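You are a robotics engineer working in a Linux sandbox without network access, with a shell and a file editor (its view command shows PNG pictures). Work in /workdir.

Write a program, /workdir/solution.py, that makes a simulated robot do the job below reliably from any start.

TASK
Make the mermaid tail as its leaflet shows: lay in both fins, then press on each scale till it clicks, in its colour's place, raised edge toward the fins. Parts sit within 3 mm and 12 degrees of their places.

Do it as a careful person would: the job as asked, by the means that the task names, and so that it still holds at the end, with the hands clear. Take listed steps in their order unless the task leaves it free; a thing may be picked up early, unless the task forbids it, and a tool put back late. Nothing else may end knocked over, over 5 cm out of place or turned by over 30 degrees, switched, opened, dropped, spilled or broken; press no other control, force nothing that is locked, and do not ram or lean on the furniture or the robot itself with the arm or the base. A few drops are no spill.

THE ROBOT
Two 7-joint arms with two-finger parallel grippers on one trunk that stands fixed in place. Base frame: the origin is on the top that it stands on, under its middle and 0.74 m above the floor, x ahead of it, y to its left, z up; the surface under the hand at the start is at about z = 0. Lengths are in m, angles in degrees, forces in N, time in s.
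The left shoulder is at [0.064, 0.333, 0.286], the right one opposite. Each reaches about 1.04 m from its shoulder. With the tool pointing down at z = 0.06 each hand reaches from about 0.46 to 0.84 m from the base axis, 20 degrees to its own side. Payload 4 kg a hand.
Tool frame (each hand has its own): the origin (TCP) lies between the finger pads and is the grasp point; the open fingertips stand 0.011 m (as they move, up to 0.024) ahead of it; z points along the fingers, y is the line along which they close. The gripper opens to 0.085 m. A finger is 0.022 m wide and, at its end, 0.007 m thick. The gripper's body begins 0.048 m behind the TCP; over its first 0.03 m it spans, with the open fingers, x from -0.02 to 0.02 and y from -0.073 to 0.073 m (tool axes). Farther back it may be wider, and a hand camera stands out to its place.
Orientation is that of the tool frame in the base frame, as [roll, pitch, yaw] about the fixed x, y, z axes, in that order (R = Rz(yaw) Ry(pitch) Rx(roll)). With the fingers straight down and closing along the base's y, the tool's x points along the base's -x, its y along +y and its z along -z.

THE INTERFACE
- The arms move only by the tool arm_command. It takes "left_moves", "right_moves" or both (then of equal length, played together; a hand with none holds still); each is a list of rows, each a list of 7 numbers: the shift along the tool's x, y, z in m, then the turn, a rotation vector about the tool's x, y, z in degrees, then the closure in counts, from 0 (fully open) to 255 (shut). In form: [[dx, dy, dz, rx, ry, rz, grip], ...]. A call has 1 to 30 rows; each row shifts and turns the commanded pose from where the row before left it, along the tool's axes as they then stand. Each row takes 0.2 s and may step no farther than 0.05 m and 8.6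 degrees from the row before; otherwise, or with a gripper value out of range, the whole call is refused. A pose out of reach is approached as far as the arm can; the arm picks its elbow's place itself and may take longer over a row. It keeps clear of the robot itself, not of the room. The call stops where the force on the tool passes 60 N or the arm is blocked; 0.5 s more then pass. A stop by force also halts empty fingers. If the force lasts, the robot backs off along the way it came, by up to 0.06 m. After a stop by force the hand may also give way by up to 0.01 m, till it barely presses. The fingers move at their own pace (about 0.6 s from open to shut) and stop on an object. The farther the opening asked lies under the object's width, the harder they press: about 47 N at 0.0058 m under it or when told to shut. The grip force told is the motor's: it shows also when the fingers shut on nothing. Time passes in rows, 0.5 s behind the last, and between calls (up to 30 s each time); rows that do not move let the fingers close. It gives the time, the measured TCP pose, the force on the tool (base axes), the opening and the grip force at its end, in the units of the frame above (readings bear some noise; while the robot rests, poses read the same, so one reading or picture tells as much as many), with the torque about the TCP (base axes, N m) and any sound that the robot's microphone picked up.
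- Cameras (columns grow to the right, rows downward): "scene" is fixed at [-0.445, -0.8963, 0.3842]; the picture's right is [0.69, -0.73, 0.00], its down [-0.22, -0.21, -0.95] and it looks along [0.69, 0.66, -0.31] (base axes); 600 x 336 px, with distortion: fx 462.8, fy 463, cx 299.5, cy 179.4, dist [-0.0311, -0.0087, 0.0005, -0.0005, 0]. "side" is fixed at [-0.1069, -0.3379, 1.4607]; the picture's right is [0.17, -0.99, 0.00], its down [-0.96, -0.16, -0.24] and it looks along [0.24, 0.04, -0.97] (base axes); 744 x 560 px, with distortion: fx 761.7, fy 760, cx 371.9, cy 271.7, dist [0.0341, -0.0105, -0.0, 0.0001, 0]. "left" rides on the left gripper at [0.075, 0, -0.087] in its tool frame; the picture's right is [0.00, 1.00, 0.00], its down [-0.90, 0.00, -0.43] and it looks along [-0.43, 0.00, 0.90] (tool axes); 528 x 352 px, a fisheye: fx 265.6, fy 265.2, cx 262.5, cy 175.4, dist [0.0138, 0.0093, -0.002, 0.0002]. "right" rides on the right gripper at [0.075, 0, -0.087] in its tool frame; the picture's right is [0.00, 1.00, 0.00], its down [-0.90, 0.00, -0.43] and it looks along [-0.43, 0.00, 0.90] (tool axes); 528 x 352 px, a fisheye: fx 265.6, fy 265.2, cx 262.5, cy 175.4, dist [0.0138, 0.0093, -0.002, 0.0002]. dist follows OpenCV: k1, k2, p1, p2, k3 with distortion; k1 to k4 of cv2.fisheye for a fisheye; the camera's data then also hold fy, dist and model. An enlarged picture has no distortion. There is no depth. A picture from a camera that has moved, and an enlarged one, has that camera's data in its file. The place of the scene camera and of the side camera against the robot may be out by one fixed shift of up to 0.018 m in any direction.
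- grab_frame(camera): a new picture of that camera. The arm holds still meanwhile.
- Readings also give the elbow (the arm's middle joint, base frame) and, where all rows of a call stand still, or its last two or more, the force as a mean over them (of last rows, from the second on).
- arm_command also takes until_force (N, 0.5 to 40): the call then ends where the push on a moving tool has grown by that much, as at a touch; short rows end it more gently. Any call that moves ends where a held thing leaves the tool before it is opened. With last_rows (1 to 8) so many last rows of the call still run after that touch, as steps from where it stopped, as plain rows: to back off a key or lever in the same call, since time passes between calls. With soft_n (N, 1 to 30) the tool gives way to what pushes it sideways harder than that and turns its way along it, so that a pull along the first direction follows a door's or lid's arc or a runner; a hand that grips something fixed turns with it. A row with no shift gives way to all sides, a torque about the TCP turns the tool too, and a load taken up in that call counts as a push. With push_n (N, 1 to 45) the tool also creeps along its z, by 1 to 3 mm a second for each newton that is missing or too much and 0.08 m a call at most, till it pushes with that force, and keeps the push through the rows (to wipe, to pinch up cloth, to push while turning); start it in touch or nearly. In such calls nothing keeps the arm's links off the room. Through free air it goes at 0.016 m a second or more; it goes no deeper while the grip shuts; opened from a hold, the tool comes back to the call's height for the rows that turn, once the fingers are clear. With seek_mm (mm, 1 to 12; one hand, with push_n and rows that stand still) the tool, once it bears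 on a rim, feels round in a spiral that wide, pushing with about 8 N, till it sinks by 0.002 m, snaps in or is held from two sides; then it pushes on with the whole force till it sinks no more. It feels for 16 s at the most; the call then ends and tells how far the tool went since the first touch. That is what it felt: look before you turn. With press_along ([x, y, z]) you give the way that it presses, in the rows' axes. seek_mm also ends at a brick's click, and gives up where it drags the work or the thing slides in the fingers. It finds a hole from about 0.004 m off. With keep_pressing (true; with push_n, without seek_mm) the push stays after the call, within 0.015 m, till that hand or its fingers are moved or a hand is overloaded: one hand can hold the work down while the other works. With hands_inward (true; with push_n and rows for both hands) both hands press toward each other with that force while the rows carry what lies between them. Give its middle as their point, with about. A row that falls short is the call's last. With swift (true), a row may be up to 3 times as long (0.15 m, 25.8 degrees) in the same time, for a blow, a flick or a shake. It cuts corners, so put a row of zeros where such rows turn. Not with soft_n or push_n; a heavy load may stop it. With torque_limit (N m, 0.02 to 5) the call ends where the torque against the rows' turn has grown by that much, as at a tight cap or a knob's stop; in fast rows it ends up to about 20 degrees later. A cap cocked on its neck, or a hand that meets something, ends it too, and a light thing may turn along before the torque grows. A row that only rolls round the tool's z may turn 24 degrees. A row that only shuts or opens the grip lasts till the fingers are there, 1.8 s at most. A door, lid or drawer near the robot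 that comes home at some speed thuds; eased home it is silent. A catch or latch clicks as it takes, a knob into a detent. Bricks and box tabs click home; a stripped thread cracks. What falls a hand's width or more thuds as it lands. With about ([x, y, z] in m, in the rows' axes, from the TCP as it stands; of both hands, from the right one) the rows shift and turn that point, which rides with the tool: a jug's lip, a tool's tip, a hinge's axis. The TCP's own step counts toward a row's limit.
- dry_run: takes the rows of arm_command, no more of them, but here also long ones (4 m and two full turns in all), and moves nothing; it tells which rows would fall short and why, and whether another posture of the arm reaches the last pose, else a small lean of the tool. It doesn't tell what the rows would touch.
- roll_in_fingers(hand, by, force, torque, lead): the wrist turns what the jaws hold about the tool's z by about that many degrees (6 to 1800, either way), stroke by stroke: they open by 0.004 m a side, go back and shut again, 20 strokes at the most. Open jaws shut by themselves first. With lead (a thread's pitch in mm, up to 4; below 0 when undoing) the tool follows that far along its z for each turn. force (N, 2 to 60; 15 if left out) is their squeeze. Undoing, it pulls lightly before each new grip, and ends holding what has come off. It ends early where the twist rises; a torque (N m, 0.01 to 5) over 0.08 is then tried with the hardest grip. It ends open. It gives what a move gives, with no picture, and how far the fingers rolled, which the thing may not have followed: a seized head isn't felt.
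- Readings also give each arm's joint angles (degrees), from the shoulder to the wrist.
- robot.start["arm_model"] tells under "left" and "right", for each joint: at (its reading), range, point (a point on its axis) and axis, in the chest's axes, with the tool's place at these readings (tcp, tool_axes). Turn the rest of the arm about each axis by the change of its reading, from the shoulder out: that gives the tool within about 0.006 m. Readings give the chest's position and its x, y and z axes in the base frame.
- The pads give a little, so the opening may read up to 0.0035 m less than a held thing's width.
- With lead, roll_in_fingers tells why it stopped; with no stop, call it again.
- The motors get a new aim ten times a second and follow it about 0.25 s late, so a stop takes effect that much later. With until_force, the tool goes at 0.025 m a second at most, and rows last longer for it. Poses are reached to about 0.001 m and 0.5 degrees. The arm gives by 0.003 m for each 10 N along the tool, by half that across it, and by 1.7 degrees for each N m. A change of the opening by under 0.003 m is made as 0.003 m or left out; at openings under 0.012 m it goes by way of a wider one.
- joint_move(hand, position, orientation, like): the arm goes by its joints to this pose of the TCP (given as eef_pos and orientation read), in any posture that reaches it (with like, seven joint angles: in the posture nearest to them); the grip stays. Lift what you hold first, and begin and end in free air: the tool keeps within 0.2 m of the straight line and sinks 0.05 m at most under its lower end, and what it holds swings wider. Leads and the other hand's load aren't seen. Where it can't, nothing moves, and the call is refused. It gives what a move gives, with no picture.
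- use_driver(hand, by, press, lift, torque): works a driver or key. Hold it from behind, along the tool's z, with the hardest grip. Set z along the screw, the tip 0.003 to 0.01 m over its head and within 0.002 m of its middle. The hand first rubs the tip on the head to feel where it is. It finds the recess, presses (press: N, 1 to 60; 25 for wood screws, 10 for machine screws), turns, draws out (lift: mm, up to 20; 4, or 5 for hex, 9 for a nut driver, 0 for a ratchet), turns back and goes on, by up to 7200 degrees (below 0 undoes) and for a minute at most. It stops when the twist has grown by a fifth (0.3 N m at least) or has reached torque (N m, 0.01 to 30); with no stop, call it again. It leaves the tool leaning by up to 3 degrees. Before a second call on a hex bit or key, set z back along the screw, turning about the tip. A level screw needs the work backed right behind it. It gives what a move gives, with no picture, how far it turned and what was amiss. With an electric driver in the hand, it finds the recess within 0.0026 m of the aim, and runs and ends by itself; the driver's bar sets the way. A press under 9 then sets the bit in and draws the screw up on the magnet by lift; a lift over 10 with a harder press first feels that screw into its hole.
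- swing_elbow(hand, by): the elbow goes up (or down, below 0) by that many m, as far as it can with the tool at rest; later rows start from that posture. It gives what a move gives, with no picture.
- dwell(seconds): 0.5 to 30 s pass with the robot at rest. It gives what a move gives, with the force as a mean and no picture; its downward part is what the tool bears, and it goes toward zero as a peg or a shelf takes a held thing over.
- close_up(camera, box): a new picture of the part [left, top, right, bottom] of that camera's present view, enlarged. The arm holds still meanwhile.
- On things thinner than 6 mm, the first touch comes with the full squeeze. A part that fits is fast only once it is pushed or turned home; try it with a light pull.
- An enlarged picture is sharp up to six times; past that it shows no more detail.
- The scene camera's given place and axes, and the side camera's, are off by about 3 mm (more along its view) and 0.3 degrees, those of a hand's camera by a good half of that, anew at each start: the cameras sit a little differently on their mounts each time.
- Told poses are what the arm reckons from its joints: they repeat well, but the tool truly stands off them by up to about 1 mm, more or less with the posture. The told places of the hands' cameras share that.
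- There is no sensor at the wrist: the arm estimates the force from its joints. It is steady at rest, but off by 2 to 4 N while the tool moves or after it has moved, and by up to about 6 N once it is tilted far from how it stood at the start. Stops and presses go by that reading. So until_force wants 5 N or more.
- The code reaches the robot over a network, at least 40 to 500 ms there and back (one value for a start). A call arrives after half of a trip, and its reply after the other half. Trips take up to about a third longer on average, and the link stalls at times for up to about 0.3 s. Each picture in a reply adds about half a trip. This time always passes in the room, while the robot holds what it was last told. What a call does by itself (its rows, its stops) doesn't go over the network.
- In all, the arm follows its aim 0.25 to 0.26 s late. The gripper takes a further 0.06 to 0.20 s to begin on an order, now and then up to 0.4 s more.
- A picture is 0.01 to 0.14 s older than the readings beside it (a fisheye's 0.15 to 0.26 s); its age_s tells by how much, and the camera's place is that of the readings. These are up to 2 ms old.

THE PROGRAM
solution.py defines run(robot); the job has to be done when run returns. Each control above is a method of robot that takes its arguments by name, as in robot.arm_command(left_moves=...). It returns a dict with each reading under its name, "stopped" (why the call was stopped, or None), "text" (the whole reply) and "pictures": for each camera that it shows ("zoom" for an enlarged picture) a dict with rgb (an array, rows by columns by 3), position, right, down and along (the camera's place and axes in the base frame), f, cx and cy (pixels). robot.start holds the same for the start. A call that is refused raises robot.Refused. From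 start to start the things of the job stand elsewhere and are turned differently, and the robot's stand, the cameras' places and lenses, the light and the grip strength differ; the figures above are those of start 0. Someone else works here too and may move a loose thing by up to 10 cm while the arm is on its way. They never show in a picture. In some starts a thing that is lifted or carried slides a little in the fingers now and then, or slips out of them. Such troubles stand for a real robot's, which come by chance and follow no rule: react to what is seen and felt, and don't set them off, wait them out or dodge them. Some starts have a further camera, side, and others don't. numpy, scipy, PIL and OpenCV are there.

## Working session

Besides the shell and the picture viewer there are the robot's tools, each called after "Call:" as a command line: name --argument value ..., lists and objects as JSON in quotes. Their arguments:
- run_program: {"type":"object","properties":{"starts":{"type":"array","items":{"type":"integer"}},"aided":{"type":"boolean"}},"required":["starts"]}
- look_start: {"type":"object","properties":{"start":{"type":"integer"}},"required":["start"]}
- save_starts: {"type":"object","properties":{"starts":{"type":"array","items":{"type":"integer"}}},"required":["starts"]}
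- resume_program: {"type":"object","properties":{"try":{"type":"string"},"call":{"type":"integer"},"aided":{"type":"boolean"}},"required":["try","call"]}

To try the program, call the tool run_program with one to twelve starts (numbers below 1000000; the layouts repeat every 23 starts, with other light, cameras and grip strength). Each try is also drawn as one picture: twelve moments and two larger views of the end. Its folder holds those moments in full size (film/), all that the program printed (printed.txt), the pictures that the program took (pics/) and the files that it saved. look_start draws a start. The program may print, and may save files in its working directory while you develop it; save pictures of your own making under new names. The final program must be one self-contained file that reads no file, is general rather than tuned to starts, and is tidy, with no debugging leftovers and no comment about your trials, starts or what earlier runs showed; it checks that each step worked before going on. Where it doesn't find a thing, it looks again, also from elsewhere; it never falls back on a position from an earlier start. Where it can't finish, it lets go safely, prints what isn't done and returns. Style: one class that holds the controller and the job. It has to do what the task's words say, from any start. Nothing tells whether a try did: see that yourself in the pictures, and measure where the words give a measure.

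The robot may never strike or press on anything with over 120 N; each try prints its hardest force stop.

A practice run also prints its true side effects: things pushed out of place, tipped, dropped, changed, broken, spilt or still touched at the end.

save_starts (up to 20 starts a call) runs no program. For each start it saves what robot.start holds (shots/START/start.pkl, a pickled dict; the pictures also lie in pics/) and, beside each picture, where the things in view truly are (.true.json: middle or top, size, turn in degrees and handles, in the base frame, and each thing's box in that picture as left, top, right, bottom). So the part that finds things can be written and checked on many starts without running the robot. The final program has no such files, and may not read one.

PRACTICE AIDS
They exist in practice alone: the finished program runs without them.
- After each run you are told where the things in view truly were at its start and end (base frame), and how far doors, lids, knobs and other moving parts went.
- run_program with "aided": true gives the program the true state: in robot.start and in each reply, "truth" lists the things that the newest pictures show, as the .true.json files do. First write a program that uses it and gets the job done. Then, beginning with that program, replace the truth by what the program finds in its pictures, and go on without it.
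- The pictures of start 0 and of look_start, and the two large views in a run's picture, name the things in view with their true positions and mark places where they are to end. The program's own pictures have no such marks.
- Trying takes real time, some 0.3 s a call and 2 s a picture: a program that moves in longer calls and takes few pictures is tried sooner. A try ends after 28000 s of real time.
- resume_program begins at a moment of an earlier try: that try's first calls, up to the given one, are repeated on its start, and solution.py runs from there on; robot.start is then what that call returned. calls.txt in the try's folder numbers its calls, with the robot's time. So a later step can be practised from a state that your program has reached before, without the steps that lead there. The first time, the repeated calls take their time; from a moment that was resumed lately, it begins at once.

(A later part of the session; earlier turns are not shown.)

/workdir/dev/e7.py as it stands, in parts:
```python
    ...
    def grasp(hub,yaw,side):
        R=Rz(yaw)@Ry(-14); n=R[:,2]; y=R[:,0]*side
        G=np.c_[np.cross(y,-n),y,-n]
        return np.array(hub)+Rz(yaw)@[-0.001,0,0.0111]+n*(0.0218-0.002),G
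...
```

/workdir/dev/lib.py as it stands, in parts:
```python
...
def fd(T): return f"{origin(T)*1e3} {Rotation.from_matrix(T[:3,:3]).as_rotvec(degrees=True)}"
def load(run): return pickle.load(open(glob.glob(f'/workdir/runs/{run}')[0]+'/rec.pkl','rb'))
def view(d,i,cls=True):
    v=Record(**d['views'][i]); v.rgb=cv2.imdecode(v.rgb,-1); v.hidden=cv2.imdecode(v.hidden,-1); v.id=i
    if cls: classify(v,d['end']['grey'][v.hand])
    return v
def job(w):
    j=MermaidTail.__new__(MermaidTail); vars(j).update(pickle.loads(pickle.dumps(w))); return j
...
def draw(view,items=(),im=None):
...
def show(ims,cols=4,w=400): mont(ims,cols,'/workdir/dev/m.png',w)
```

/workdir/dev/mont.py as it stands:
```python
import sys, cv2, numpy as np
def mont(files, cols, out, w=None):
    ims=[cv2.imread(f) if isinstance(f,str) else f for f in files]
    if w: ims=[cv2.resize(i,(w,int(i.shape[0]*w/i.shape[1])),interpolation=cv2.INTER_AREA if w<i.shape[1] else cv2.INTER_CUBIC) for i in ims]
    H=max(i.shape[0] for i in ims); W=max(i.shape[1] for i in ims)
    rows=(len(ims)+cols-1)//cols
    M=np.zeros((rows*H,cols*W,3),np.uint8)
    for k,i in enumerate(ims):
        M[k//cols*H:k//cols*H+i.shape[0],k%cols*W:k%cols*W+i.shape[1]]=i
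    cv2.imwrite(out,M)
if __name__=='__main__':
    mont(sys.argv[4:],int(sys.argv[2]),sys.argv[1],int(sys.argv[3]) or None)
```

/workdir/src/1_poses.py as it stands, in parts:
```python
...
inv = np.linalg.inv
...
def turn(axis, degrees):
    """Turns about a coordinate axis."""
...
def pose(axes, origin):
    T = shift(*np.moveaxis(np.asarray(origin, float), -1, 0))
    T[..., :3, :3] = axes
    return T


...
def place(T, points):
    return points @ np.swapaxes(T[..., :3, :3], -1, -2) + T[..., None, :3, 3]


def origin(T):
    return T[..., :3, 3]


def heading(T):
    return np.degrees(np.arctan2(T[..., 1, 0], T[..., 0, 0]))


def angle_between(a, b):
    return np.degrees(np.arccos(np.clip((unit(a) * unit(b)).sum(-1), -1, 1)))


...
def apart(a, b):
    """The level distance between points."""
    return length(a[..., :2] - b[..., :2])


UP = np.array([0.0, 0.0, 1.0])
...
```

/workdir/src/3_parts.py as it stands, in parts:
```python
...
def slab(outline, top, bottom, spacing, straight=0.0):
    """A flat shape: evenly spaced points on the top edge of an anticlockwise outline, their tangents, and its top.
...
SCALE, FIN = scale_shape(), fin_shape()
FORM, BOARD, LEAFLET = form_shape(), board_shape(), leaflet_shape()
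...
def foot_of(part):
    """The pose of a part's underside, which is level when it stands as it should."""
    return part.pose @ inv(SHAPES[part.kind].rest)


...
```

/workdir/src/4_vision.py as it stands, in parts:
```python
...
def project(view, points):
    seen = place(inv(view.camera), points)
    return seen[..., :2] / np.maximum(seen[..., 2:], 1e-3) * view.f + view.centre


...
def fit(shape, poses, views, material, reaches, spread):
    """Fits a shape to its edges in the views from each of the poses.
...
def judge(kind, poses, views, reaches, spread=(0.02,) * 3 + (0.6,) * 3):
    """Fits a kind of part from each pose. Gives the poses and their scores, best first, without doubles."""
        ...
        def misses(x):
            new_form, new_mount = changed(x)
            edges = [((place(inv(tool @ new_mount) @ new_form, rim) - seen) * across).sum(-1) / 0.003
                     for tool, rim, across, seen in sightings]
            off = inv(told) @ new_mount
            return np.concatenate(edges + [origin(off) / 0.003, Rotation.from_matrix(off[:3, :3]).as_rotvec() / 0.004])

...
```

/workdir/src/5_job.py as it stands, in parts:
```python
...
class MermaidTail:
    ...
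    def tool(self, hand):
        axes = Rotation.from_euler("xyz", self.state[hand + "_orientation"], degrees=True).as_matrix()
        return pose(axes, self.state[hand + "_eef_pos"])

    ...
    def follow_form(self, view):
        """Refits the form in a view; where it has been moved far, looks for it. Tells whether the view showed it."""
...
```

```bash
cd /workdir; cut -c1-200 runs/016_start0/log.txt | sed -n '19,$p'
```

```text
  180  == plan 0 call 142 fin 1 right fin[533.6 116.0 0.0 y20.8 t0.0]0.93 cost 87 direct True closing -90 lean 0 slant 0 0.3s
  190  stock 15 [47, 46] [533.6 116.    0. ] 0.5s fin[533.4 116.3 0.0 y21.4 t0.0]0.96 missing 0
  195  pick True 0.0468
  202  form 48 True [304.8 -204.5 -0.0 y-90.0 t0.0]
  204  hold 49 True [-0.6 -0.4 -0.6] [-0.1  0.2  0.1]
  208  lower -0.3 err [-0.2 -0. ] F [0.4 0.6 4.3]
  211  form 50 True [304.5 -204.6 -0.0 y-89.9 t0.0]
  216  stock 16 [50, 51] [ 354.9 -309.6   14. ] 0.5s fin[354.7 -309.5 12.0 y-47.9 t0.0]0.87 missing 0
  216  lies [-0.2 -0.1 -2. ] [-0.  -0.   0.1]
  217  == plan 1 call 169 fin 2 right purple[460.3 -208.5 0.7 y140.8 t12.9]0.97 cost 434 direct False closing 90 lean 0 slant 4 0.4s
  225  stock 17 [53, 52] [ 459.6 -207.1   11.8] 0.6s purple[459.7 -207.1 0.9 y140.1 t12.9]0.98 fin[470.1 -250.5 0.0 y57.6 t0.0]0.98 missing 0
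  231  pick True 0.0432
  235  hold 54 True [ 0.7  0.2 -1.5] [ 0.3  1.1 -0.5]
  241  lower -0.5 err [0.1 0.1] F [0.4 0.7 1.9]
  248  stock 18 [55, 56] [ 480.  -141.    11.1] 0.2s purple[480.5 -141.2 0.0 y90.5 t0.0]0.98 missing 0
  248  lies [-1.2 -0.5 -0. ] [-0.  -0.   0.5]
  248  == plan 2 call 193 fin 2 left fin[470.1 -250.5 0.0 y57.6 t0.0]0.98 cost 120 direct True closing -90 lean 0 slant 0 0.2s
  262  stock 19 [58, 57] [ 470.1 -250.5    0. ] 0.4s fin[471.3 -252.0 0.0 y57.2 t0.0]0.97 missing 0
  273  stock 20 [59, 60] [ 470.1 -250.5    0. ] 0.3s fin[466.3 -340.1 0.0 y56.6 t0.0]0.96 missing 0
  273  pick FAILED 0.0572
  274  == plan 3 call 212 fin 2 right fin[466.3 -340.1 0.0 y56.6 t0.0]0.96 cost 175 direct True closing 90 lean 26 slant 26 0.2s
  286  stock 21 [62, 61] [ 466.3 -340.1    0. ] 0.4s fin[466.1 -340.3 0.0 y57.3 t0.0]0.99 missing 0
  292  pick True 0.0468
  301  form 63 True [304.3 -204.7 -0.0 y-89.7 t0.0]
  303  hold 64 True [ 1.4  0.4 -0.5] [-0.2  0.1 -0.1]
  309  lower 0.3 err [-0.1 -0.5] F [1.1 0.1 3.8]
  313  form 65 True [304.7 -204.9 -0.0 y-89.8 t0.0]
  317  stock 22 [65, 66] [ 254.8 -310.    14. ] 0.5s fin[255.1 -309.7 12.0 y-132.0 t0.0]0.99 missing 0
  317  lies [-0.4  0.1 -2. ] [ 0.  -0.  -0.2]
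  318  == plan 4 call 240 purple scale 1 of row 1 right purple[439.9 -608.3 0.0 y58.0 t0.0]0.99 cost 127 direct True closing 0 lean 0 slant 14 0.5s
  329  stock 23 [68, 67] [ 439.3 -609.1   11.1] 0.2s purple[440.8 -607.8 0.0 y58.1 t0.0]1.00 missing 0
  335  pick True 0.05
  343  form 69 True [305.3 -203.8 -0.0 y-90.0 t0.0]
  345  hold 70 True [ 1.1 -0.8 -1.6] [ 1.4  1.2 -1.5]
  350  # 259 508.8 stopped in row 8 (right hand): the force on the tool changed by as much as was asked; the commanded pose now lies on the row's line, as far along as the tool got ["stopped in row 8 
  350  lower 4.9 err [-0.3  0.4] F [0.4 1.3 2.7]
  356  form 71 True [305.4 -203.5 -0.0 y-90.0 t0.0]
  358  hold 72 True [-0.  -0.4 -0.7] [-1.3 -0.4  0.6]
  363  # 268 522.5 stopped in row 9 (right hand): the force on the tool changed by as much as was asked; the commanded pose now lies on the row's line, as far along as the tool got ["stopped in row 9 
  363  lower 4.2 err [-0.1  0.7] F [-0.2  1.8  1.6]
  369  form 73 True [305.3 -204.0 -0.0 y-90.0 t0.0]
  371  hold 74 True [ 0.1 -0.4 -0.6] [-0.6  0.2  0.2]
  376  # 277 536.2 stopped in row 9 (right hand): the force on the tool changed by as much as was asked; the commanded pose now lies on the row's line, as far along as the tool got ["stopped in row 9 
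  376  lower 3.6 err [-0.1  0.1] F [0.6 0.3 0.9]
  381  form 75 True [305.0 -203.6 -0.0 y-90.0 t0.0]
  383  hold 76 True [ 0.1 -0.2 -0.2] [-0.   0.4 -0.4]
  388  # 286 550.1 stopped in row 9 (right hand): the force on the tool changed by as much as was asked; the commanded pose now lies on the row's line, as far along as the tool got ["stopped in row 9 
  388  lower 3.3 err [-0.1  0.1] F [0.1 0.4 1. ]
  393  form 77 True [304.6 -204.2 -0.0 y-89.8 t0.0]
  397  stock 24 [77, 78] [ 305.  -242.6   25.1] 0.3s purple[308.2 -236.2 12.0 y-73.6 t0.0]0.96 missing 0
  397  lies [-7.3  3.2 -2. ] [-0.  -0.  16.4]
  398  == plan 5 call 293 purple scale 1 of row 1 right purple[308.2 -236.2 12.0 y-73.6 t0.0]0.96 cost 461 direct False closing 90 lean 0 slant 14 0.7s
  408  stock 25 [80, 79] [ 307.9 -235.3   23.1] 0.4s purple[309.1 -236.7 12.0 y-74.2 t0.0]0.99 missing 0
  414  pick True 0.0432
  419  hold 81 True [1.  0.5 0.7] [ 0.1 -0.5  0.4]
  425  lower -0.7 err [-0.2  0.4] F [-0.9  0.8  1. ]
  431  stock 26 [82, 83] [ 459.5 -259.1   11.1] 0.2s purple[459.8 -259.5 0.0 y-60.2 t0.0]1.00 missing 0
  431  lies [-0.5  0.1 -0. ] [ 0.  -0.  -0.2]
  432  == plan 6 call 317 purple scale 1 of row 1 right purple[480.5 -141.2 0.0 y90.5 t0.0]0.98 cost 128 direct True closing 180 lean 0 slant 14 0.4s
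  440  stock 27 [85, 84] [ 480.5 -142.2   11.1] 0.2s purple[480.1 -142.4 0.0 y90.2 t0.0]0.99 missing 0
  444  # 328 630.0 stopped in row 4 (right hand): the held thing left the tool; the commanded pose is now the measured one ['stopped in row 4 (right hand): the held thing left the tool; the commanded 
  444  pick True 0.0376
  444  SEARCH NEAR [ 480.6 -148.3   43. ]
  458  stock 28 [88, 89] [ 484. -120.   16.] 0.3s white[492.2 -58.5 0.0 y-100.4 t0.0]0.98 purple[482.3 -126.4 4.0 y100.4 t38.5]0.97 missing 0
  459  == plan 7 call 341 purple scale 1 of row 1 right purple[392.7 -475.1 12.0 y132.5 t0.0]0.97 cost 142 direct True closing 0 lean 0 slant 14 0.4s
  470  stock 29 [91, 90] [ 393.4 -475.8   23.1] 0.2s purple[393.6 -474.4 12.0 y132.3 t0.0]0.92 missing 0
  476  pick True 0.0496
  482  form 92 True [305.2 -203.6 -0.0 y-89.9 t0.0]
  484  hold 93 True [ 1.  -1.1 -1.2] [ 0.9  2.2 -0.9]
  488  # 360 694.7 stopped in row 8 (right hand): the force on the tool changed by as much as was asked; the commanded pose now lies on the row's line, as far along as the tool got ["stopped in row 8 
  488  lower 4.2 err [-0.3 -0.8] F [-0.5  0.   0.1]
  494  form 94 True [305.3 -203.5 -0.0 y-90.1 t0.0]
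  496  hold 95 True [ 0.1 -0.5 -0.6] [-0.7  0.2 -0. ]
  501  # 369 708.5 stopped in row 9 (right hand): the force on the tool changed by as much as was asked; the commanded pose now lies on the row's line, as far along as the tool got ["stopped in row 9 
  501  lower 4.1 err [ 0.  -0.2] F [-0.4  1.4  0.7]
  506  form 96 True [304.9 -203.6 -0.0 y-90.0 t0.0]
  508  hold 97 True [ 0.1 -0.2 -0.2] [-0.3  0.2 -0.3]
  513  # 378 722.0 stopped in row 9 (right hand): the force on the tool changed by as much as was asked; the commanded pose now lies on the row's line, as far along as the tool got ["stopped in row 9 
  513  lower 4.1 err [0.1 0.5] F [0.1 0.5 1.7]
  518  form 98 True [305.2 -203.6 -0.0 y-90.0 t0.0]
  520  hold 99 True [-0.1 -0.2 -0.4] [-0.7 -0.5  1. ]
  526  # 387 735.7 stopped in row 9 (right hand): the force on the tool changed by as much as was asked; the commanded pose now lies on the row's line, as far along as the tool got ["stopped in row 9 
  526  lower 3.6 err [ 0.2 -0. ] F [-0.9  1.6  1.4]
  531  form 100 True [305.4 -203.5 -0.0 y-90.0 t0.0]
  533  hold 101 True [ 0.1 -0.1 -0.1] [-0.1  0.2 -0.2]
  538  # 396 749.4 stopped in row 9 (right hand): the force on the tool changed by as much as was asked; the commanded pose now lies on the row's line, as far along as the tool got ["stopped in row 9 
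  538  lower 3.5 err [-0.4 -0.1] F [-0.2  0.4  0.4]
  543  form 102 True [305.2 -203.9 -0.0 y-90.0 t0.0]
  545  hold 103 True [-0.  -0.1 -0.1] [-0.   0.1 -0.1]
  551  # 405 763.5 stopped in row 11 (right hand): the force on the tool changed by as much as was asked; the commanded pose now lies on the row's line, as far along as the tool got ["stopped in row 1
  551  lower 2.2 err [ 0.2 -0.8] F [-1.2  1.   0.5]
  554  form 104 True [304.8 -204.2 -0.0 y-89.8 t0.0]
  558  stock 30 [104, 105] [ 305.2 -242.9   25.1] 0.3s purple[305.2 -244.9 16.1 y-88.6 t0.5]0.97 missing 0
  558  lies [0.9 0.  2.2] [ 0.2 -0.5  1.5]
  567  # 418 788.8 None ['heard: snap']
  569  press True 24 N
  569  == plan 8 call 419 white scale 1 of row 2 right white[492.2 -58.5 0.0 y-100.4 t0.0]0.98 cost 140 direct True closing 0 lean 0 slant 14 0.4s
  578  stock 31 [107, 106] [492.4 -57.5  11.1] 0.3s purple[481.7 -125.6 4.6 y100.4 t39.0]0.99 white[491.5 -57.8 0.0 y-99.7 t0.0]0.96 missing 0
  583  pick True 0.05
  588  form 108 True [304.4 -204.0 -0.0 y-89.8 t0.0]
  590  hold 109 True [ 0.8 -0.7 -0.6] [ 0.9  2.6 -1.4]
  595  # 438 828.6 stopped in row 10 (right hand): the force on the tool changed by as much as was asked; the commanded pose now lies on the row's line, as far along as the tool got ["stopped in row 1
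  595  lower 3.2 err [-0.  -0.7] F [-1.8 -0.9  1.1]
  598  form 110 True [304.3 -203.7 -0.0 y-89.8 t0.0]
  601  stock 32 [110, 111] [ 280.9 -209.1   25.1] 0.3s white[281.4 -210.6 16.2 y-86.0 t1.4]0.98 missing 0
  601  lies [0.5 0.5 2.2] [ 1.4 -0.4  3.8]
  609  # 451 850.6 None ['heard: snap']
  611  press True 24 N
  611  == plan 9 call 452 white scale 2 of row 2 right white[479.9 -460.2 0.0 y-55.5 t0.0]1.00 cost 138 direct True closing 0 lean 0 slant 14 0.5s
  620  stock 33 [113, 112] [ 479.3 -459.4   11.1] 0.2s white[480.2 -459.9 0.0 y-55.0 t0.0]0.99 missing 0
  625  pick True 0.05
  631  form 114 True [304.8 -204.3 -0.0 y-89.8 t0.0]
  633  hold 115 True [ 0.8 -0.6 -1. ] [ 0.9  1.  -0.8]
  639  # 471 892.3 stopped in row 11 (right hand): the force on the tool changed by as much as was asked; the commanded pose now lies on the row's line, as far along as the tool got ["stopped in row 1
  639  lower 1.1 err [-0.7 -0.8] F [-1.3  0.3  1.9]
  642  form 116 True [304.9 -204.3 -0.0 y-89.8 t0.0]
  647  stock 34 [116, 117] [ 328.3 -209.2   25.1] 0.3s white[329.0 -210.5 15.8 y-86.6 t1.3]0.96 missing 0
  647  lies [0.2 0.6 1.9] [ 1.2 -0.6  3.2]
  655  # 484 917.4 None ['heard: snap']
  657  press True 24 N
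  657  == plan 10 call 485 white scale 1 of row 3 right white[140.6 -602.9 0.0 y99.0 t0.0]0.91 cost 149 direct True closing 0 lean 0 slant 14 0.3s
  664  stock 35 [119, 118] [ 140.7 -603.9   11.1] 0.2s white[141.9 -602.5 0.0 y99.5 t0.0]0.92 missing 0
  669  pick True 0.0496
  677  form 120 True [304.2 -203.8 -0.0 y-89.8 t0.0]
  678  hold 121 True [ 0.8  0.1 -0.9] [ 1.6  0.9 -0.9]
  683  # 504 958.2 stopped in row 11 (right hand): the force on the tool changed by as much as was asked; the commanded pose now lies on the row's line, as far along as the tool got ["stopped in row 1
  683  lower 1.9 err [-0.1 -0.8] F [-1.4  0.3  1.1]
  686  form 122 True [304.2 -204.0 -0.0 y-89.8 t0.0]
  690  stock 36 [122, 123] [ 257.1 -175.    25.1] 0.2s white[258.0 -176.5 15.9 y-87.4 t1.2]0.98 missing 0
  690  lies [0.5 0.9 1.9] [ 1.1 -0.6  2.4]
  697  # 517 980.6 None ['heard: snap']
  699  press True 23 N
```

```bash
cd /workdir && for s in 2 3; do grep -E "calibrated|lower|lies|hold|FAILED|plan|press|SEARCH|REFUSED|form" runs/016_start$s/log.txt | cut -c1-150 | sed 's/  */ /g' | awk '{printf "%s%s", (/== plan|calib/?"\n":" | "), substr($0,index($0,$2))}' | sed -E 's/form [0-9]+ True //g; s/hold [0-9]+ True/H/g; s/ F \[[^]]*\]//g; s/ -0.0 y/ y/g; s/ t0.0//g' ; echo; done
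```

```text
calibrated [304.9 -104.9 y-90.2] ['[-1.8 0.4 -0. ] [0.1 0.3 0. ]', '[ 0.6 -1.9 -2. ] [ 0.2 -0.2 -0. ]'] views to 16
== plan 0 call 172 fin 1 right fin[497.3 -380.9 0.0 y1.5]0.97 cost 74 direct True closing -90 lean 0 slant 0 0.3s | [304.5 -104.9 y-90.2] | H [-0.2 -0.3 -0.9] [-0.8 0.1 0.5] | lower -0.0 err [0.6 0.4] | [304.8 -105.0 y-90.3] | lies [ 0.3 0.6 -2. ] [0. 0. 0.4]
== plan 1 call 198 fin 2 left fin[480.5 191.8 0.0 y68.9]0.84 cost 111 direct True closing 90 lean 0 slant 0 0.2s | [304.8 -106.1 y-90.1] | H [ 0.7 0.4 -0.6] [-1.3 -0.9 0.1] | lower 0.5 err [ 0.2 -0.3] | [304.9 -105.8 y-90.1] | lies [-0.3 -0.2 -2. ] [-0. 0. 0.2]
== plan 2 call 225 purple scale 1 of row 1 left purple[481.8 -305.0 0.0 y-110.0]0.99 cost 135 direct True closing 180 lean 0 slant 14 0.6s | [304.7 -104.4 y-90.1] | H [-0.2 0.9 -1.5] [-1.2 1. 0.8] | lower 0.7 err [ 0.9 -0.6] | [305.1 -104.7 y-90.2] | lies [0.3 0.2 2. ] [-0.3 -1. -1.5] | press True 26 N
== plan 3 call 259 white scale 1 of row 2 left white[493.2 -117.4 0.0 y7.3]0.99 cost 137 direct True closing 180 lean 0 slant 14 0.5s | [305.0 -104.7 y-90.2] | H [-0.3 -0.6 -0.8] [-1.6 0.7 0.5] | # 279 567.1 stopped in row 11 (left hand): the force on the tool changed by as much as was asked; the commanded pose now lies on the row's line | lower 1.8 err [ 0.1 -0.5] | [304.8 -104.8 y-90.2] | lies [ 0.6 -0.2 -2. ] [-0. -0. -0.4] | press True 39 N
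== plan 4 call 295 white scale 2 of row 2 right white[142.2 65.5 0.0 y-103.3]0.98 cost 160 direct True closing 0 lean 0 slant 14 0.5s | TRAVEL FAILED right [ -62.6 9.7 3.1 91.6 -0.6 78.7 -130. ] [ 107.9 50.8 0. 76.1 24.6 84.2 -147.3] | [305.2 -105.0 y-90.2] | H [ 0.8 -1.1 -0.8] [ 1.1 1.6 -1.1] | # 315 647.2 stopped in row 9 (right hand): the force on the tool changed by as much as was asked; the commanded pose now lies on the row's line | lower 4.3 err [0.3 0.3] | [305.1 -105.3 y-90.3] | H [ 0.4 0. -0.1] [-0.8 1.3 -0.5] | # 324 661.6 stopped in row 10 (right hand): the force on the tool changed by as much as was asked; the commanded pose now lies on the row's lin | lower 3.7 err [-0.1 -0.1] | [305.0 -104.9 y-90.3] | H [-0.3 -0.3 -0.2] [ 0.2 -0.9 0.3] | # 333 676.0 stopped in row 9 (right hand): the force on the tool changed by as much as was asked; the commanded pose now lies on the row's line | lower 4.7 err [0.2 0.3] | [305.2 -104.8 y-90.3] | H [ 0.2 -0.1 -0.2] [-0.3 0.6 -0.3] | # 342 690.5 stopped in row 10 (right hand): the force on the tool changed by as much as was asked; the commanded pose now lies on the row's lin | lower 3.5 err [ 0.2 -0.1] | [305.3 -105.1 y-90.3] | lies [0.9 0. 1.4] [ 1.1 -0.4 3.6] | press True 35 N
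== plan 5 call 357 white scale 1 of row 3 right white[456.2 -443.0 0.0 y-171.6]0.97 cost 135 direct True closing 0 lean 0 slant 14 0.3s | [304.3 -105.3 y-90.1] | H [ 0.7 -0.1 -1.1] [ 1.5 0.8 -0.6] | # 376 752.7 stopped in row 11 (right hand): the force on the tool changed by as much as was asked; the commanded pose now lies on the row's lin | lower 1.3 err [ 0.2 -0.6] | [304.5 -105.6 y-90.1] | lies [0.3 0.6 1.7] [ 0.9 -0.5 1.5] | press True 35 N

calibrated [305.2 -5.7 y-92.0] ['[ 0.1 0.9 -2.5] [-0.1 0.1 0. ]', '[ 1.7 -1.3 0.5] [ 0.1 0.1 -0. ]'] views to 16
== plan 0 call 162 fin 1 right fin[482.8 132.6 0.0 y-103.0]0.95 cost 70 direct True closing 90 lean 0 slant 0 0.3s | [306.3 -6.4 y-92.2] | H [ 0.1 0.4 -0.7] [-1.1 -0.3 0.3] | lower 0.1 err [-0.1 0.4] | [306.2 -6.2 y-92.1] | lies [-0.7 -0.3 -2. ] [-0. -0. 0.2]
== plan 1 call 189 fin 2 right fin[475.1 -58.3 0.0 y-78.7]0.92 cost 83 direct True closing 90 lean 0 slant 0 0.3s | [305.2 -6.4 y-91.9] | H [ 0.3 0.3 -1. ] [-0.7 -0. -0.3] | lower -0.1 err [ 0.3 -0.4] | [305.2 -6.6 y-92.0] | lies [-0.3 0.1 1.1] [ 0.7 -0. 0.1]
== plan 2 call 214 purple scale 1 of row 1 right purple[323.4 358.4 12.0 y53.7]0.91 cost 131 direct True closing 0 lean 0 slant 14 0.5s | [306.0 -5.7 y-92.2] | H [ 0.9 -1.1 -1.4] [0.9 0.4 0.4] | # 233 432.0 stopped in row 11 (right hand): the force on the tool changed by as much as was asked; the commanded pose now lies on the row's lin | lower 1.0 err [-0.9 -1.4] | [305.5 -6.0 y-92.1] | lies [ 0.6 -0.5 2.2] [-0.4 -0.9 1.1] | press True 23 N
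== plan 3 call 247 white scale 1 of row 2 right white[323.1 -230.2 12.0 y-140.9]0.99 cost 107 direct True closing 0 lean 8 slant 16 0.5s | [305.5 -5.4 y-92.1] | H [ 0.4 1.3 -0.5] [-0.4 -0.3 0. ] | # 266 492.5 stopped in row 10 (right hand): the force on the tool changed by as much as was asked; the commanded pose now lies on the row's lin | lower 1.8 err [ 0.5 -0.9] | [305.4 -5.9 y-92.0] | lies [ 1.2 -0.1 1.8] [ 1. -0.6 -0.1] | press True 21 N
== plan 4 call 280 white scale 2 of row 2 right white[478.1 273.4 0.0 y37.6]0.97 cost 136 direct True closing 0 lean 0 slant 14 0.7s | [305.6 -6.0 y-92.1] | H [ 1. -0.2 -0.9] [ 1.4 1.7 -0.9] | # 299 553.9 stopped in row 10 (right hand): the force on the tool changed by as much as was asked; the commanded pose now lies on the row's lin | lower 3.8 err [-0. -0.5] | [305.7 -6.1 y-92.2] | H [ 0.1 -0.2 -0.3] [-0.4 0.7 -0.5] | # 308 567.3 stopped in row 11 (right hand): the force on the tool changed by as much as was asked; the commanded pose now lies on the row's lin | lower 4.1 err [-0.1 0.1] | [305.5 -6.1 y-92.1] | H [-0. -0.2 -0.2] [-0.2 -0.1 0.1] | # 317 580.3 stopped in row 9 (right hand): the force on the tool changed by as much as was asked; the commanded pose now lies on the row's line | lower 4.8 err [-0. -0.2] | [305.7 -5.8 y-92.2] | H [0.3 0.2 0.1] [-0.5 1.2 -0.3] | # 326 593.4 stopped in row 10 (right hand): the force on the tool changed by as much as was asked; the commanded pose now lies on the row's lin | lower 3.8 err [ 0.4 -0.6] | [305.5 -5.9 y-92.2] | H [0.1 0.1 0. ] [-0.5 0.3 0. ] | # 335 606.4 stopped in row 9 (right hand): the force on the tool changed by as much as was asked; the commanded pose now lies on the row's line | lower 5.2 err [-0.1 0.4] | [305.6 -5.9 y-92.2] | H [0. 0.3 0.2] [-0.4 0.5 -0.2] | # 344 619.8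 stopped in row 9 (right hand): the force on the tool changed by as much as was asked; the commanded pose now lies on the row's line | lower 5.3 err [-0.3 0.3] | H [-0.8 -0.7 -0.8] [ 0.7 -3.3 1.1] | lower -1.1 err [-0.1 -0.1] | lies [-0.7 0.5 0. ] [ 0. -0. 0.8]
== plan 5 call 359 white scale 2 of row 2 right white[477.9 273.0 0.0 y38.8]1.00 cost 132 direct True closing 0 lean 0 slant 14 0.5s | [305.6 -5.8 y-92.1] | H [ 1. 0.3 -0.9] [ 1.2 1.8 -0.9] | # 377 684.0 stopped in row 10 (right hand): the force on the tool changed by as much as was asked; the commanded pose now lies on the row's lin | lower 3.8 err [ 0. -0.4] | [305.6 -5.9 y-92.1] | H [ 0.2 -0.1 -0.2] [-0.3 1.3 -0.5] | # 386 697.0 stopped in row 9 (right hand): the force on the tool changed by as much as was asked; the commanded pose now lies on the row's line | lower 3.9 err [-0.3 -0.2] | [305.8 -5.9 y-92.2] | H [-0.2 -0.4 -0.5] [-0.4 -0.9 0.8] | # 395 710.0 stopped in row 9 (right hand): the force on the tool changed by as much as was asked; the commanded pose now lies on the row's line | lower 4.7 err [0.3 0.7] | [305.6 -6.0 y-92.2] | H [0.5 0.6 0.2] [-1.7 2. -0.5] | # 404 723.3 stopped in row 10 (right hand): the force on the tool changed by as much as was asked; the commanded pose now lies on the row's lin | lower 4.0 err [ 0.4 -0.2] | [305.4 -5.7 y-92.1] | H [0.4 0.7 0.6] [-0.7 2.2 -1. ] | # 413 736.1 stopped in row 8 (right hand): the force on the tool changed by as much as was asked; the commanded pose now lies on the row's line | lower 5.9 err [ 0.3 -0. ] | [305.7 -6.1 y-92.1] | H [0.9 2.4 3.4] [ 1.7 5.1 -3.1] | H [-1.6 -3.7 -4.2] [ 0.7 -10.6 4.8] | lower -0.4 err [0.2 0.2] | lies [-0.4 0.4 0. ] [-0. -0. 0.6]
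== plan 6 call 434 white scale 2 of row 2 right white[477.4 273.1 0.0 y39.5]0.99 cost 134 direct True closing 0 lean 0 slant 14 0.5s | [305.8 -5.8 y-92.2] | H [0.4 1.6 0.6] [-2.9 -0.1 2.3] | # 452 806.4 stopped in row 10 (right hand): the force on the tool changed by as much as was asked; the commanded pose now lies on the row's lin | lower 4.4 err [-0. -0.2] | [305.7 -5.9 y-92.0] | H [ 0.1 -0.1 -0.1] [ 0.1 0.4 -0.2] | # 461 820.1 stopped in row 11 (right hand): the force on the tool changed by as much as was asked; the commanded pose now lies on the row's lin | lower 2.9 err [ 0.6 -0.6] | [305.5 -5.6 y-92.1] | lies [ 0.3 -0.7 -2. ] [ 0. -0. -1.7] | press True 19 N
== plan 7 call 475 white scale 1 of row 3 right white[166.4 -468.9 0.0 y68.8]0.98 cost 205 direct True closing 0 lean 8 slant 16 0.3s | [305.0 -6.0 y-92.0] | H [ 0.6 1.1 -0.1] [-0.1 -0.1 0.5] | # 494 885.7 stopped in row 11 (right hand): the force on the tool changed by as much as was asked; the commanded pose now lies on the row's lin | lower 1.9 err [ 0.8 -0.7] | [305.2 -6.0 y-92.0] | lies [0.5 0.1 1.6] [ 0.7 -0.6 0.5] | press True 35 N
```

```bash
cd /workdir/dev && cat > a5.py <<'E'
from lib import *
ims=[]
for run in ('016_start0','016_start2','016_start3'):
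    d=load(run); last=None
    for i,r in enumerate(d['views']):
        h=r['held']
        if h and r['radius']<0.5:
            key=tuple(origin(h.part.pose))
            if key==last: continue
            last=key
            v=view(d,i); T=v.tool@inv(h.grasp); k=h.part.kind
            P,S=judge(k,T[None],[v],[0.004,0.002,0.001,0.0007,0.0007],[0.01]*3+[0.1]*3)
            P,S=judge(k,P,[v],[0.001,0.0007,0.0007],[0.01]*3+[0.1]*3)
            Q,R=judge(k,T[None],[v],[0.004,0.002,0.001,0.0007,0.0007],[0.01,0.01,1e-6]+[0.1]*3)
            print(run[4:],i,h.hand[0],k[:3],'cl%4.0f'%heading(h.grasp @ turn('z', 90)),'lean%3.0f'%angle_between(h.grasp[:3,2], -UP),'free',fd(inv(T)@P[0]),'%.2f'%S[0],'| fixed',fd(inv(T)@Q[0]),'%.2f'%R[0])
            if k!='fin' and len(ims)<6 and i%2: ims.append(draw(v,[(SCALE,Q[0],'')]))
show(ims,3,528)
E
python3 a5.py | sed 's/  */ /g'
```

```text
start0 49 r fin cl -90 lean 0 free [-0.59 -0.38 -0.79] [0.01 0.37 0.16] 0.97 | fixed [-0.4 -0.42 -0. ] [-0.56 -0.57 0.09] 0.93
start0 54 r pur cl 90 lean 0 free [ 1.25 0.73 -2.88] [-2.28 -1.21 0.55] 0.97 | fixed [-0.16 0.25 -0.01] [ 0.01 2.69 -0.1 ] 0.70
start0 64 r fin cl 90 lean 26 free [ 1.46 0.39 -0.53] [-0.2 0.06 -0.07] 0.99 | fixed [ 0.77 0.4 -0. ] [ 0.41 0.5 -0.21] 0.96
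start0 70 r pur cl 0 lean 0 free [ 1.15 -1.75 -3.15] [-0.48 1.54 -1.45] 0.96 | fixed [ 1.1 0.18 -0.01] [ 3. 0.7 -1.04] 0.86
start0 81 r pur cl 90 lean 0 free [0.92 0.5 0.81] [ 0.14 -0.25 0.39] 0.99 | fixed [1.34 0.53 0. ] [-0.06 -1.34 0.51] 0.97
start0 93 r pur cl 0 lean 0 free [ 1.02 -1.94 -2.63] [-0.68 2.44 -0.77] 0.96 | fixed [ 1.01 -0.33 -0.02] [ 2.29 2.11 -1.13] 0.91
start0 109 r whi cl 0 lean 0 free [ 0.86 -1.15 -1.42] [-0.16 3.06 -1.48] 0.91 | fixed [ 0.9 -0.31 -0. ] [ 1.6 3.19 -2.41] 0.91
start0 115 r whi cl 0 lean 0 free [ 0.91 -1.52 -2.51] [-0.87 1.26 -0.07] 0.99 | fixed [0.61 0.15 0.01] [ 1.75 0.58 -1.46] 0.84
start0 121 r whi cl 0 lean 0 free [ 1.58 -0.03 -1.81] [-1.36 4.09 -1.07] 0.80 | fixed [ 1.68 0.99 -0. ] [ 1.1 4.28 -2.5 ] 0.78
start2 59 r fin cl -90 lean 0 free [-0.28 -0.26 -1.26] [-1.02 0.55 0.48] 0.98 | fixed [ 0.06 -0.3 -0. ] [-0.99 -0.9 0.49] 0.91
start2 65 l fin cl 90 lean 0 free [ 1.01 0.31 -0.87] [-2.88 -1.65 0.18] 0.79 | fixed [ 0.39 0.29 -0. ] [-3.32 -0.29 0.44] 0.76
start2 71 l pur cl 180 lean 0 free [-0.16 1.48 -2.56] [0.15 1.28 1.53] 0.97 | fixed [-0.2 -0.15 -0.01] [-2.87 0.78 0.88] 0.88
start2 77 l whi cl 180 lean 0 free [-0.41 0.06 -1.89] [-0.35 1.14 0.81] 0.92 | fixed [-0.28 -0.97 -0.01] [-2.54 0.37 0.38] 0.82
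start2 83 r whi cl 0 lean 0 free [ 0.87 -1.69 -1.71] [ 0.03 1.71 -0.79] 0.97 | fixed [ 0.86 -0.56 0.01] [ 1.98 1.75 -1.76] 0.91
start2 95 r whi cl 0 lean 0 free [ 0.77 -1.13 -2.63] [-0.37 1.02 -0.2 ] 0.95 | fixed [0.87 0.63 0.01] [ 2.4 1.42 -1.41] 0.81
start3 55 r fin cl 90 lean 0 free [ 0.19 0.19 -0.78] [-4.82 -0.55 0.77] 0.91 | fixed [-0.28 0.47 -0. ] [-0.29 0.35 0.15] 0.88
start3 61 r fin cl 90 lean 0 free [ 0.4 0.26 -1.13] [-0.81 -0.18 -0.28] 0.94 | fixed [-0.35 0.27 -0. ] [-1.15 0.95 -0.28] 0.83
start3 67 r pur cl 0 lean 0 free [ 0.96 -2.07 -2.98] [-0.92 0.58 0.95] 0.97 | fixed [ 0.82 -0.14 -0. ] [ 2.67 -0.06 0.32] 0.89
start3 73 r whi cl 0 lean 8 free [ 1.06 -0.38 -2.84] [-1.06 2.29 -0.77] 0.83 | fixed [ 1.7 1.19 -0.02] [ 1.43 5.4 -3.29] 0.74
start3 79 r whi cl 0 lean 0 free [ 1.41 -0.24 -1.13] [ 0.59 3.42 -1.88] 0.89 | fixed [1.35 0.53 0.02] [ 1.83 2.95 -1.95] 0.90
start3 96 r whi cl 0 lean 0 free [ 1.05 -0.38 -1.85] [ 0.09 2.06 -0.62] 0.97 | fixed [ 1.98 1.34 -0.02] [-0.07 5.77 -2.73] 0.81
start3 113 r whi cl 0 lean 0 free [ 1.45 -0.63 -0.75] [ 0.53 3.77 -2.07] 0.62 | fixed [ 1.73 -0.04 0. ] [ 0.95 4.7 -2.77] 0.64
start3 121 r whi cl 0 lean 8 free [ 0.58 1.1 -0.03] [ 0.07 -0.15 0.6 ] 0.85 | fixed [0.62 1.14 0.01] [0.03 0.05 0.45] 0.83
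```

View /workdir/dev/m.png

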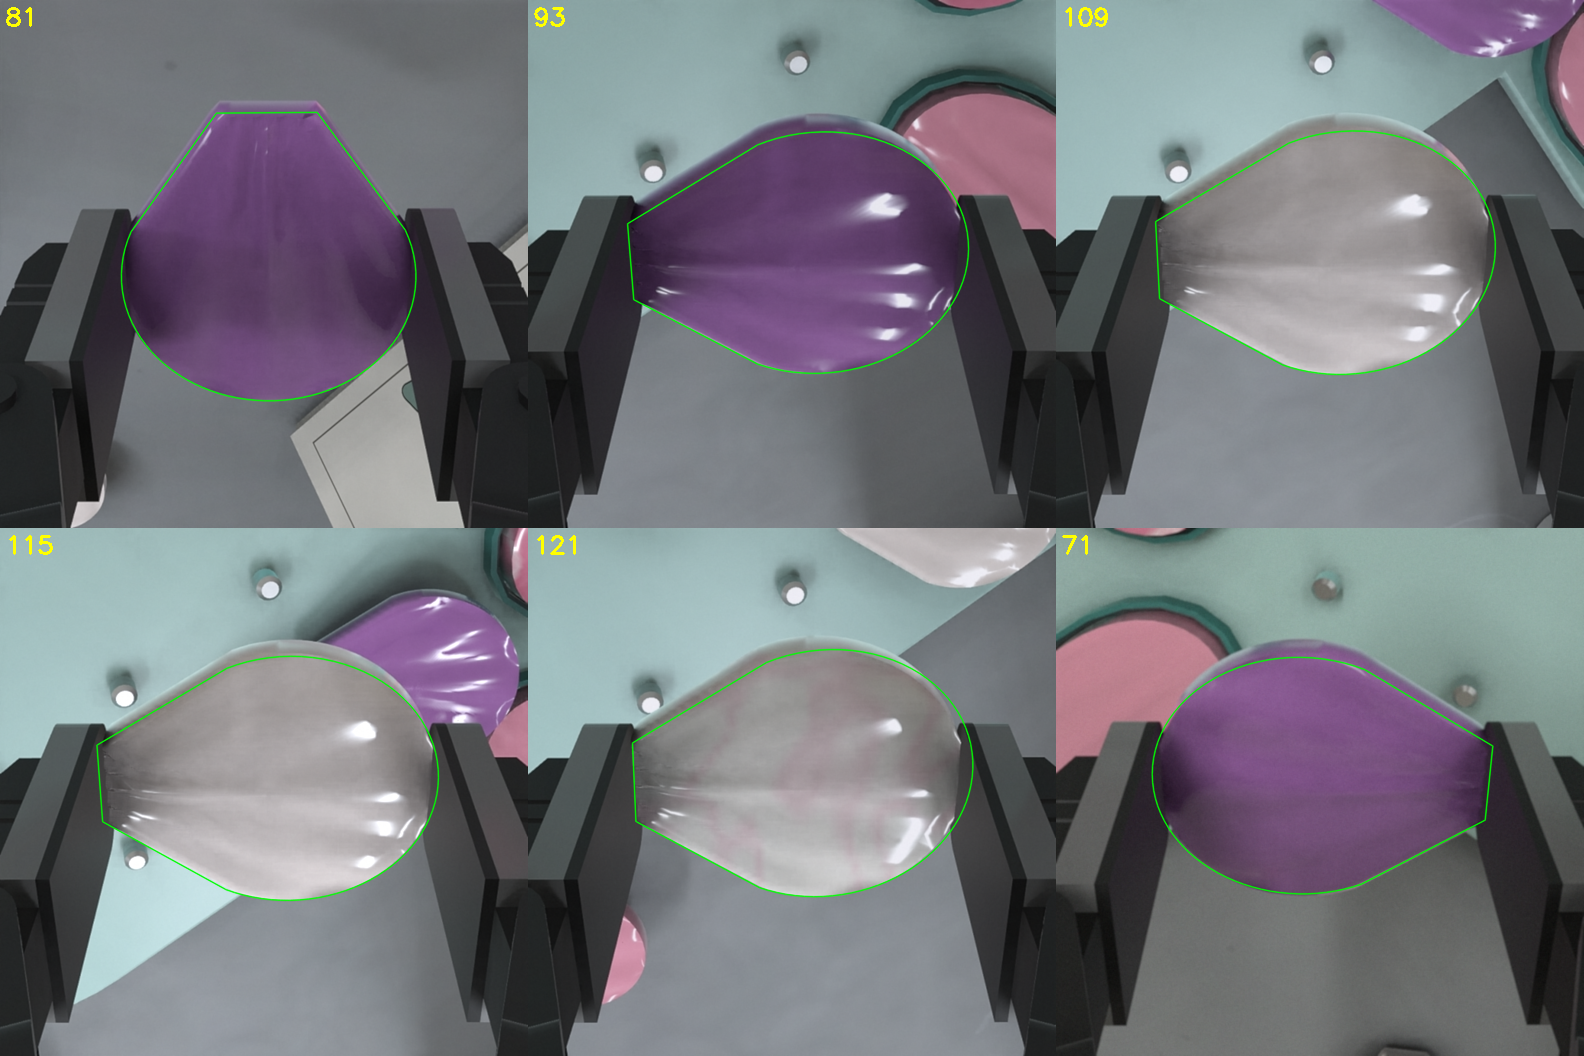

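```bash
cd /workdir/dev && cat > a6.py <<'E'
from lib import *
ims=[]
for run in ('016_start0','016_start2','016_start3'):
    d=load(run); last=None
    for i,r in enumerate(d['views']):
        h=r['held']
        if h and r['radius']<0.5 and h.part.kind!='fin' and d['views'][i-1]['held'] and d['views'][i-1]['radius']==1:
            key=tuple(origin(h.part.pose))
            if key==last: continue
            last=key
            w=[x for x in d['worlds'] if x[0]<r['call']][-1][2]; j=job(w); j.held=h
            wide=view(d,i-1); j.follow_form(wide); v=view(d,i)
            G=j.form@FORM.places[len(j.laid)].foot
            c=project(v,place(G,np.array([[0,0,0.003]])))[0]; K=4
            im=cv2.resize(cv2.getRectSubPix(v.rgb[:,:,::-1].copy(),(61,61),tuple(map(float,c))),None,fx=K,fy=K,interpolation=cv2.INTER_CUBIC)
            a=np.radians(np.arange(0,360,20))
            for z,col in ((0,(255,0,0)),(0.006,(0,0,255))):
                for q in project(v,place(G,np.c_[0.003*np.cos(a),0.003*np.sin(a),0*a+z])): cv2.circle(im,tuple(np.round((q-c+30.5)*K-.5).astype(int)),1,col,-1)
            cv2.putText(im,f'{run[-1]}:{i}{v.hand[0]}',(2,14),0,0.5,(0,0,0),1); ims.append(im)
show(ims,6,244)
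E
python3 a6.py
```

```text
(no output)
```

View /workdir/dev/m.png

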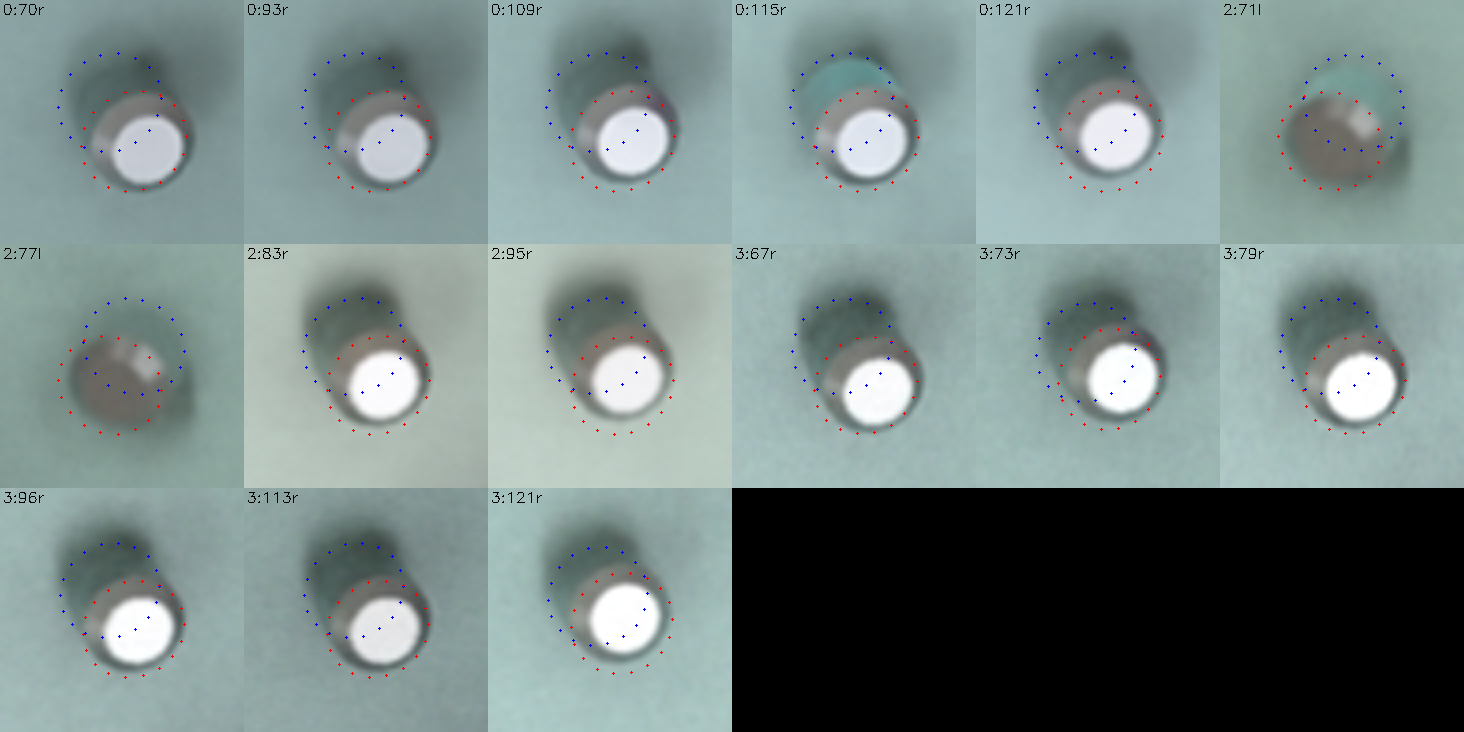

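```bash
cd /workdir/dev && cat > a7.py <<'E'
from lib import *
from scipy.optimize import minimize
H=[];TB=[]
for run in ('016_start0','016_start2','016_start3'):
    d=load(run); last=None
    for i,r in enumerate(d['views']):
        h=r['held']
        if h and r['radius']<0.5 and h.part.kind!='fin' and h.width>0.049:
            key=tuple(origin(h.part.pose))
            if key==last: continue
            last=key; v=view(d,i); H.append((v,v.tool@inv(h.grasp),h.part.kind,run[-1]+':'+str(i)))
    for st in d['stock'][:15]:
        ps=[p for p in d['worlds'][0][2]['loose'] if apart(origin(p.pose),st['centre'])<0.02 and p.kind!='fin' and angle_between(foot_of(p)[:3,2],UP)<0.1]
        if ps: TB.append(([view(d,i) for i in st['ids']],ps[0]))
def mk(r,cx,rear,hw,top,bot,ang=115):
    arc = np.radians(np.linspace(-ang, ang, 60))
    return slab(np.r_[np.c_[cx + r * np.cos(arc), r * np.sin(arc)], [[rear, hw], [rear, -hw]]], top, bot, 0.002)
def ev(p,show=False):
    sh=mk(*(np.array(p[:6])/1e3),p[6]); out=[]
    for v,T,k,n in H:
        r=fit(sh,T[None],[v],k,[0.003,0.0015,0.001,0.0007],[0.002,0.002,1e-6,0.05,1e-6,1e-6])
        m=r.misses[0]; s=np.nan_to_num(r.strength[0]); out.append((s/(1+(m/0.00015)**2)).sum()/np.isfinite(r.strength[0]).sum())
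        if show:
            q=fit(sh,r.poses,[v],k,[0.002,0.001,0.0007,0.0007],[0.002,0.002,0.01,0.05,1e-6,1e-6])
            print(n,v.hand[0],k,fd(inv(T)@r.poses[0]),'%.2f'%r.support[0],'free z',fd(inv(T)@q.poses[0]),'%.2f'%q.support[0])
    return -np.mean(out)
def table(p):
    sh=mk(*(np.array(p[:6])/1e3),p[6]); out=[]
    for vs,q in TB:
        r=fit(sh,q.pose[None],vs,q.kind,[0.003,0.002,0.002,0.0015],[0.02]*3+[0.6]*3); o=inv(q.pose)@r.poses[0]
        out.append([*origin(o)*1e3,*Rotation.from_matrix(o[:3,:3]).as_rotvec(degrees=True),r.support[0]])
    print('table',np.mean(out,0),np.std(out,0))
p0=np.array([22,3,-24.95,6.9,2.5,-2.5,115]); print(ev(p0)); table(p0)
r=minimize(ev,p0,method='Nelder-Mead',options=dict(initial_simplex=np.r_[[p0],p0+np.diag([-.5,-.5,.8,-.5,-.7,-.7,4])],maxfev=350))
print(r.x,r.fun); ev(r.x,True); table(r.x)
E
time python3 a7.py | sed 's/  */ /g'
```

```text
-0.23399391052977994
table [ 0.02 0.02 0.14 -0.01 -0.26 -0.02 0.96] [0.18 0.08 0.8 0.74 0.65 0.22 0.03]
[ 21.83 2.74 -25.19 7.21 1.65 -1.97 114.5 ] -0.28398352639914304
0:70 r purple [1.01 0.16 0. ] [-0.32 -0. -0. ] 0.94 free z [ 1.05 -0.68 -1.4 ] [-1.95 -0. -0. ] 0.93
0:93 r purple [ 0.85 -0.39 0. ] [-0.75 0. 0. ] 0.96 free z [ 0.85 -0.41 -0.03] [-0.79 0. 0. ] 0.96
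0:109 r white [ 0.49 -0.11 -0.01] [-2.55 0. 0. ] 0.71 free z [0.37 0.95 1.41] [-1.64 0. 0. ] 0.88
0:115 r white [ 0.87 0.09 -0. ] [-1.58 -0. -0. ] 0.91 free z [0.87 0.09 0. ] [-1.59 -0. -0. ] 0.91
0:121 r white [ 0.94 0.77 -0. ] [-1.22 0. -0. ] 0.86 free z [ 0.93 0.76 -0.04] [-1.32 0. -0. ] 0.83
2:71 l purple [-0.11 -0.12 0. ] [ 0.45 -0. -0. ] 0.97 free z [-0.08 0.44 -0.94] [ 1.7 -0. -0. ] 0.99
2:77 l white [-0.2 -0.98 -0. ] [ 0.77 0. -0. ] 0.92 free z [-0.19 -0.4 -0.99] [ 2.01 0. -0. ] 0.93
2:83 r white [ 0.78 -0.56 -0. ] [-1.54 0. 0. ] 0.93 free z [ 0.75 -0.24 0.42] [-1.24 0. 0. ] 0.90
2:95 r white [0.78 0.58 0. ] [-0.82 0. -0. ] 0.89 free z [ 0.79 0.44 -0.27] [-1.27 0. -0. ] 0.89
3:67 r purple [ 0.94 -0.19 0. ] [-0.62 -0. 0. ] 0.93 free z [ 0.97 -0.71 -0.84] [-1.65 -0. 0. ] 0.92
3:73 r white [0.87 1.09 0. ] [-1.22 -0. -0. ] 0.88 free z [ 0.89 0.74 -0.71] [-2.14 -0. -0. ] 0.90
3:79 r white [ 0.8 0.52 -0. ] [-1.53 0. 0. ] 0.82 free z [0.72 1.12 0.76] [-0.96 -0. -0. ] 0.86
3:96 r white [ 0.77 0.99 -0. ] [-1.77 0. 0. ] 0.82 free z [0.72 1.64 0.82] [-1.24 -0. 0. ] 0.85
3:113 r white [ 0.86 -0.14 -0. ] [-1.88 0. 0. ] 0.82 free z [0.67 2.36 2.4 ] [-2.42 0. 0. ] 0.82
3:121 r white [ 0.99 0.57 -0. ] [-1.02 0. 0. ] 0.89 free z [0.97 0.82 0.58] [-0.14 0. 0. ] 0.88
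table [ 0.52 -0.02 1.13 0.12 0.73 -0.05 0.93] [0.22 0.14 0.74 1. 1. 0.34 0.06]
real	0m37.511s
user	0m36.436s
sys	0m1.121s
```

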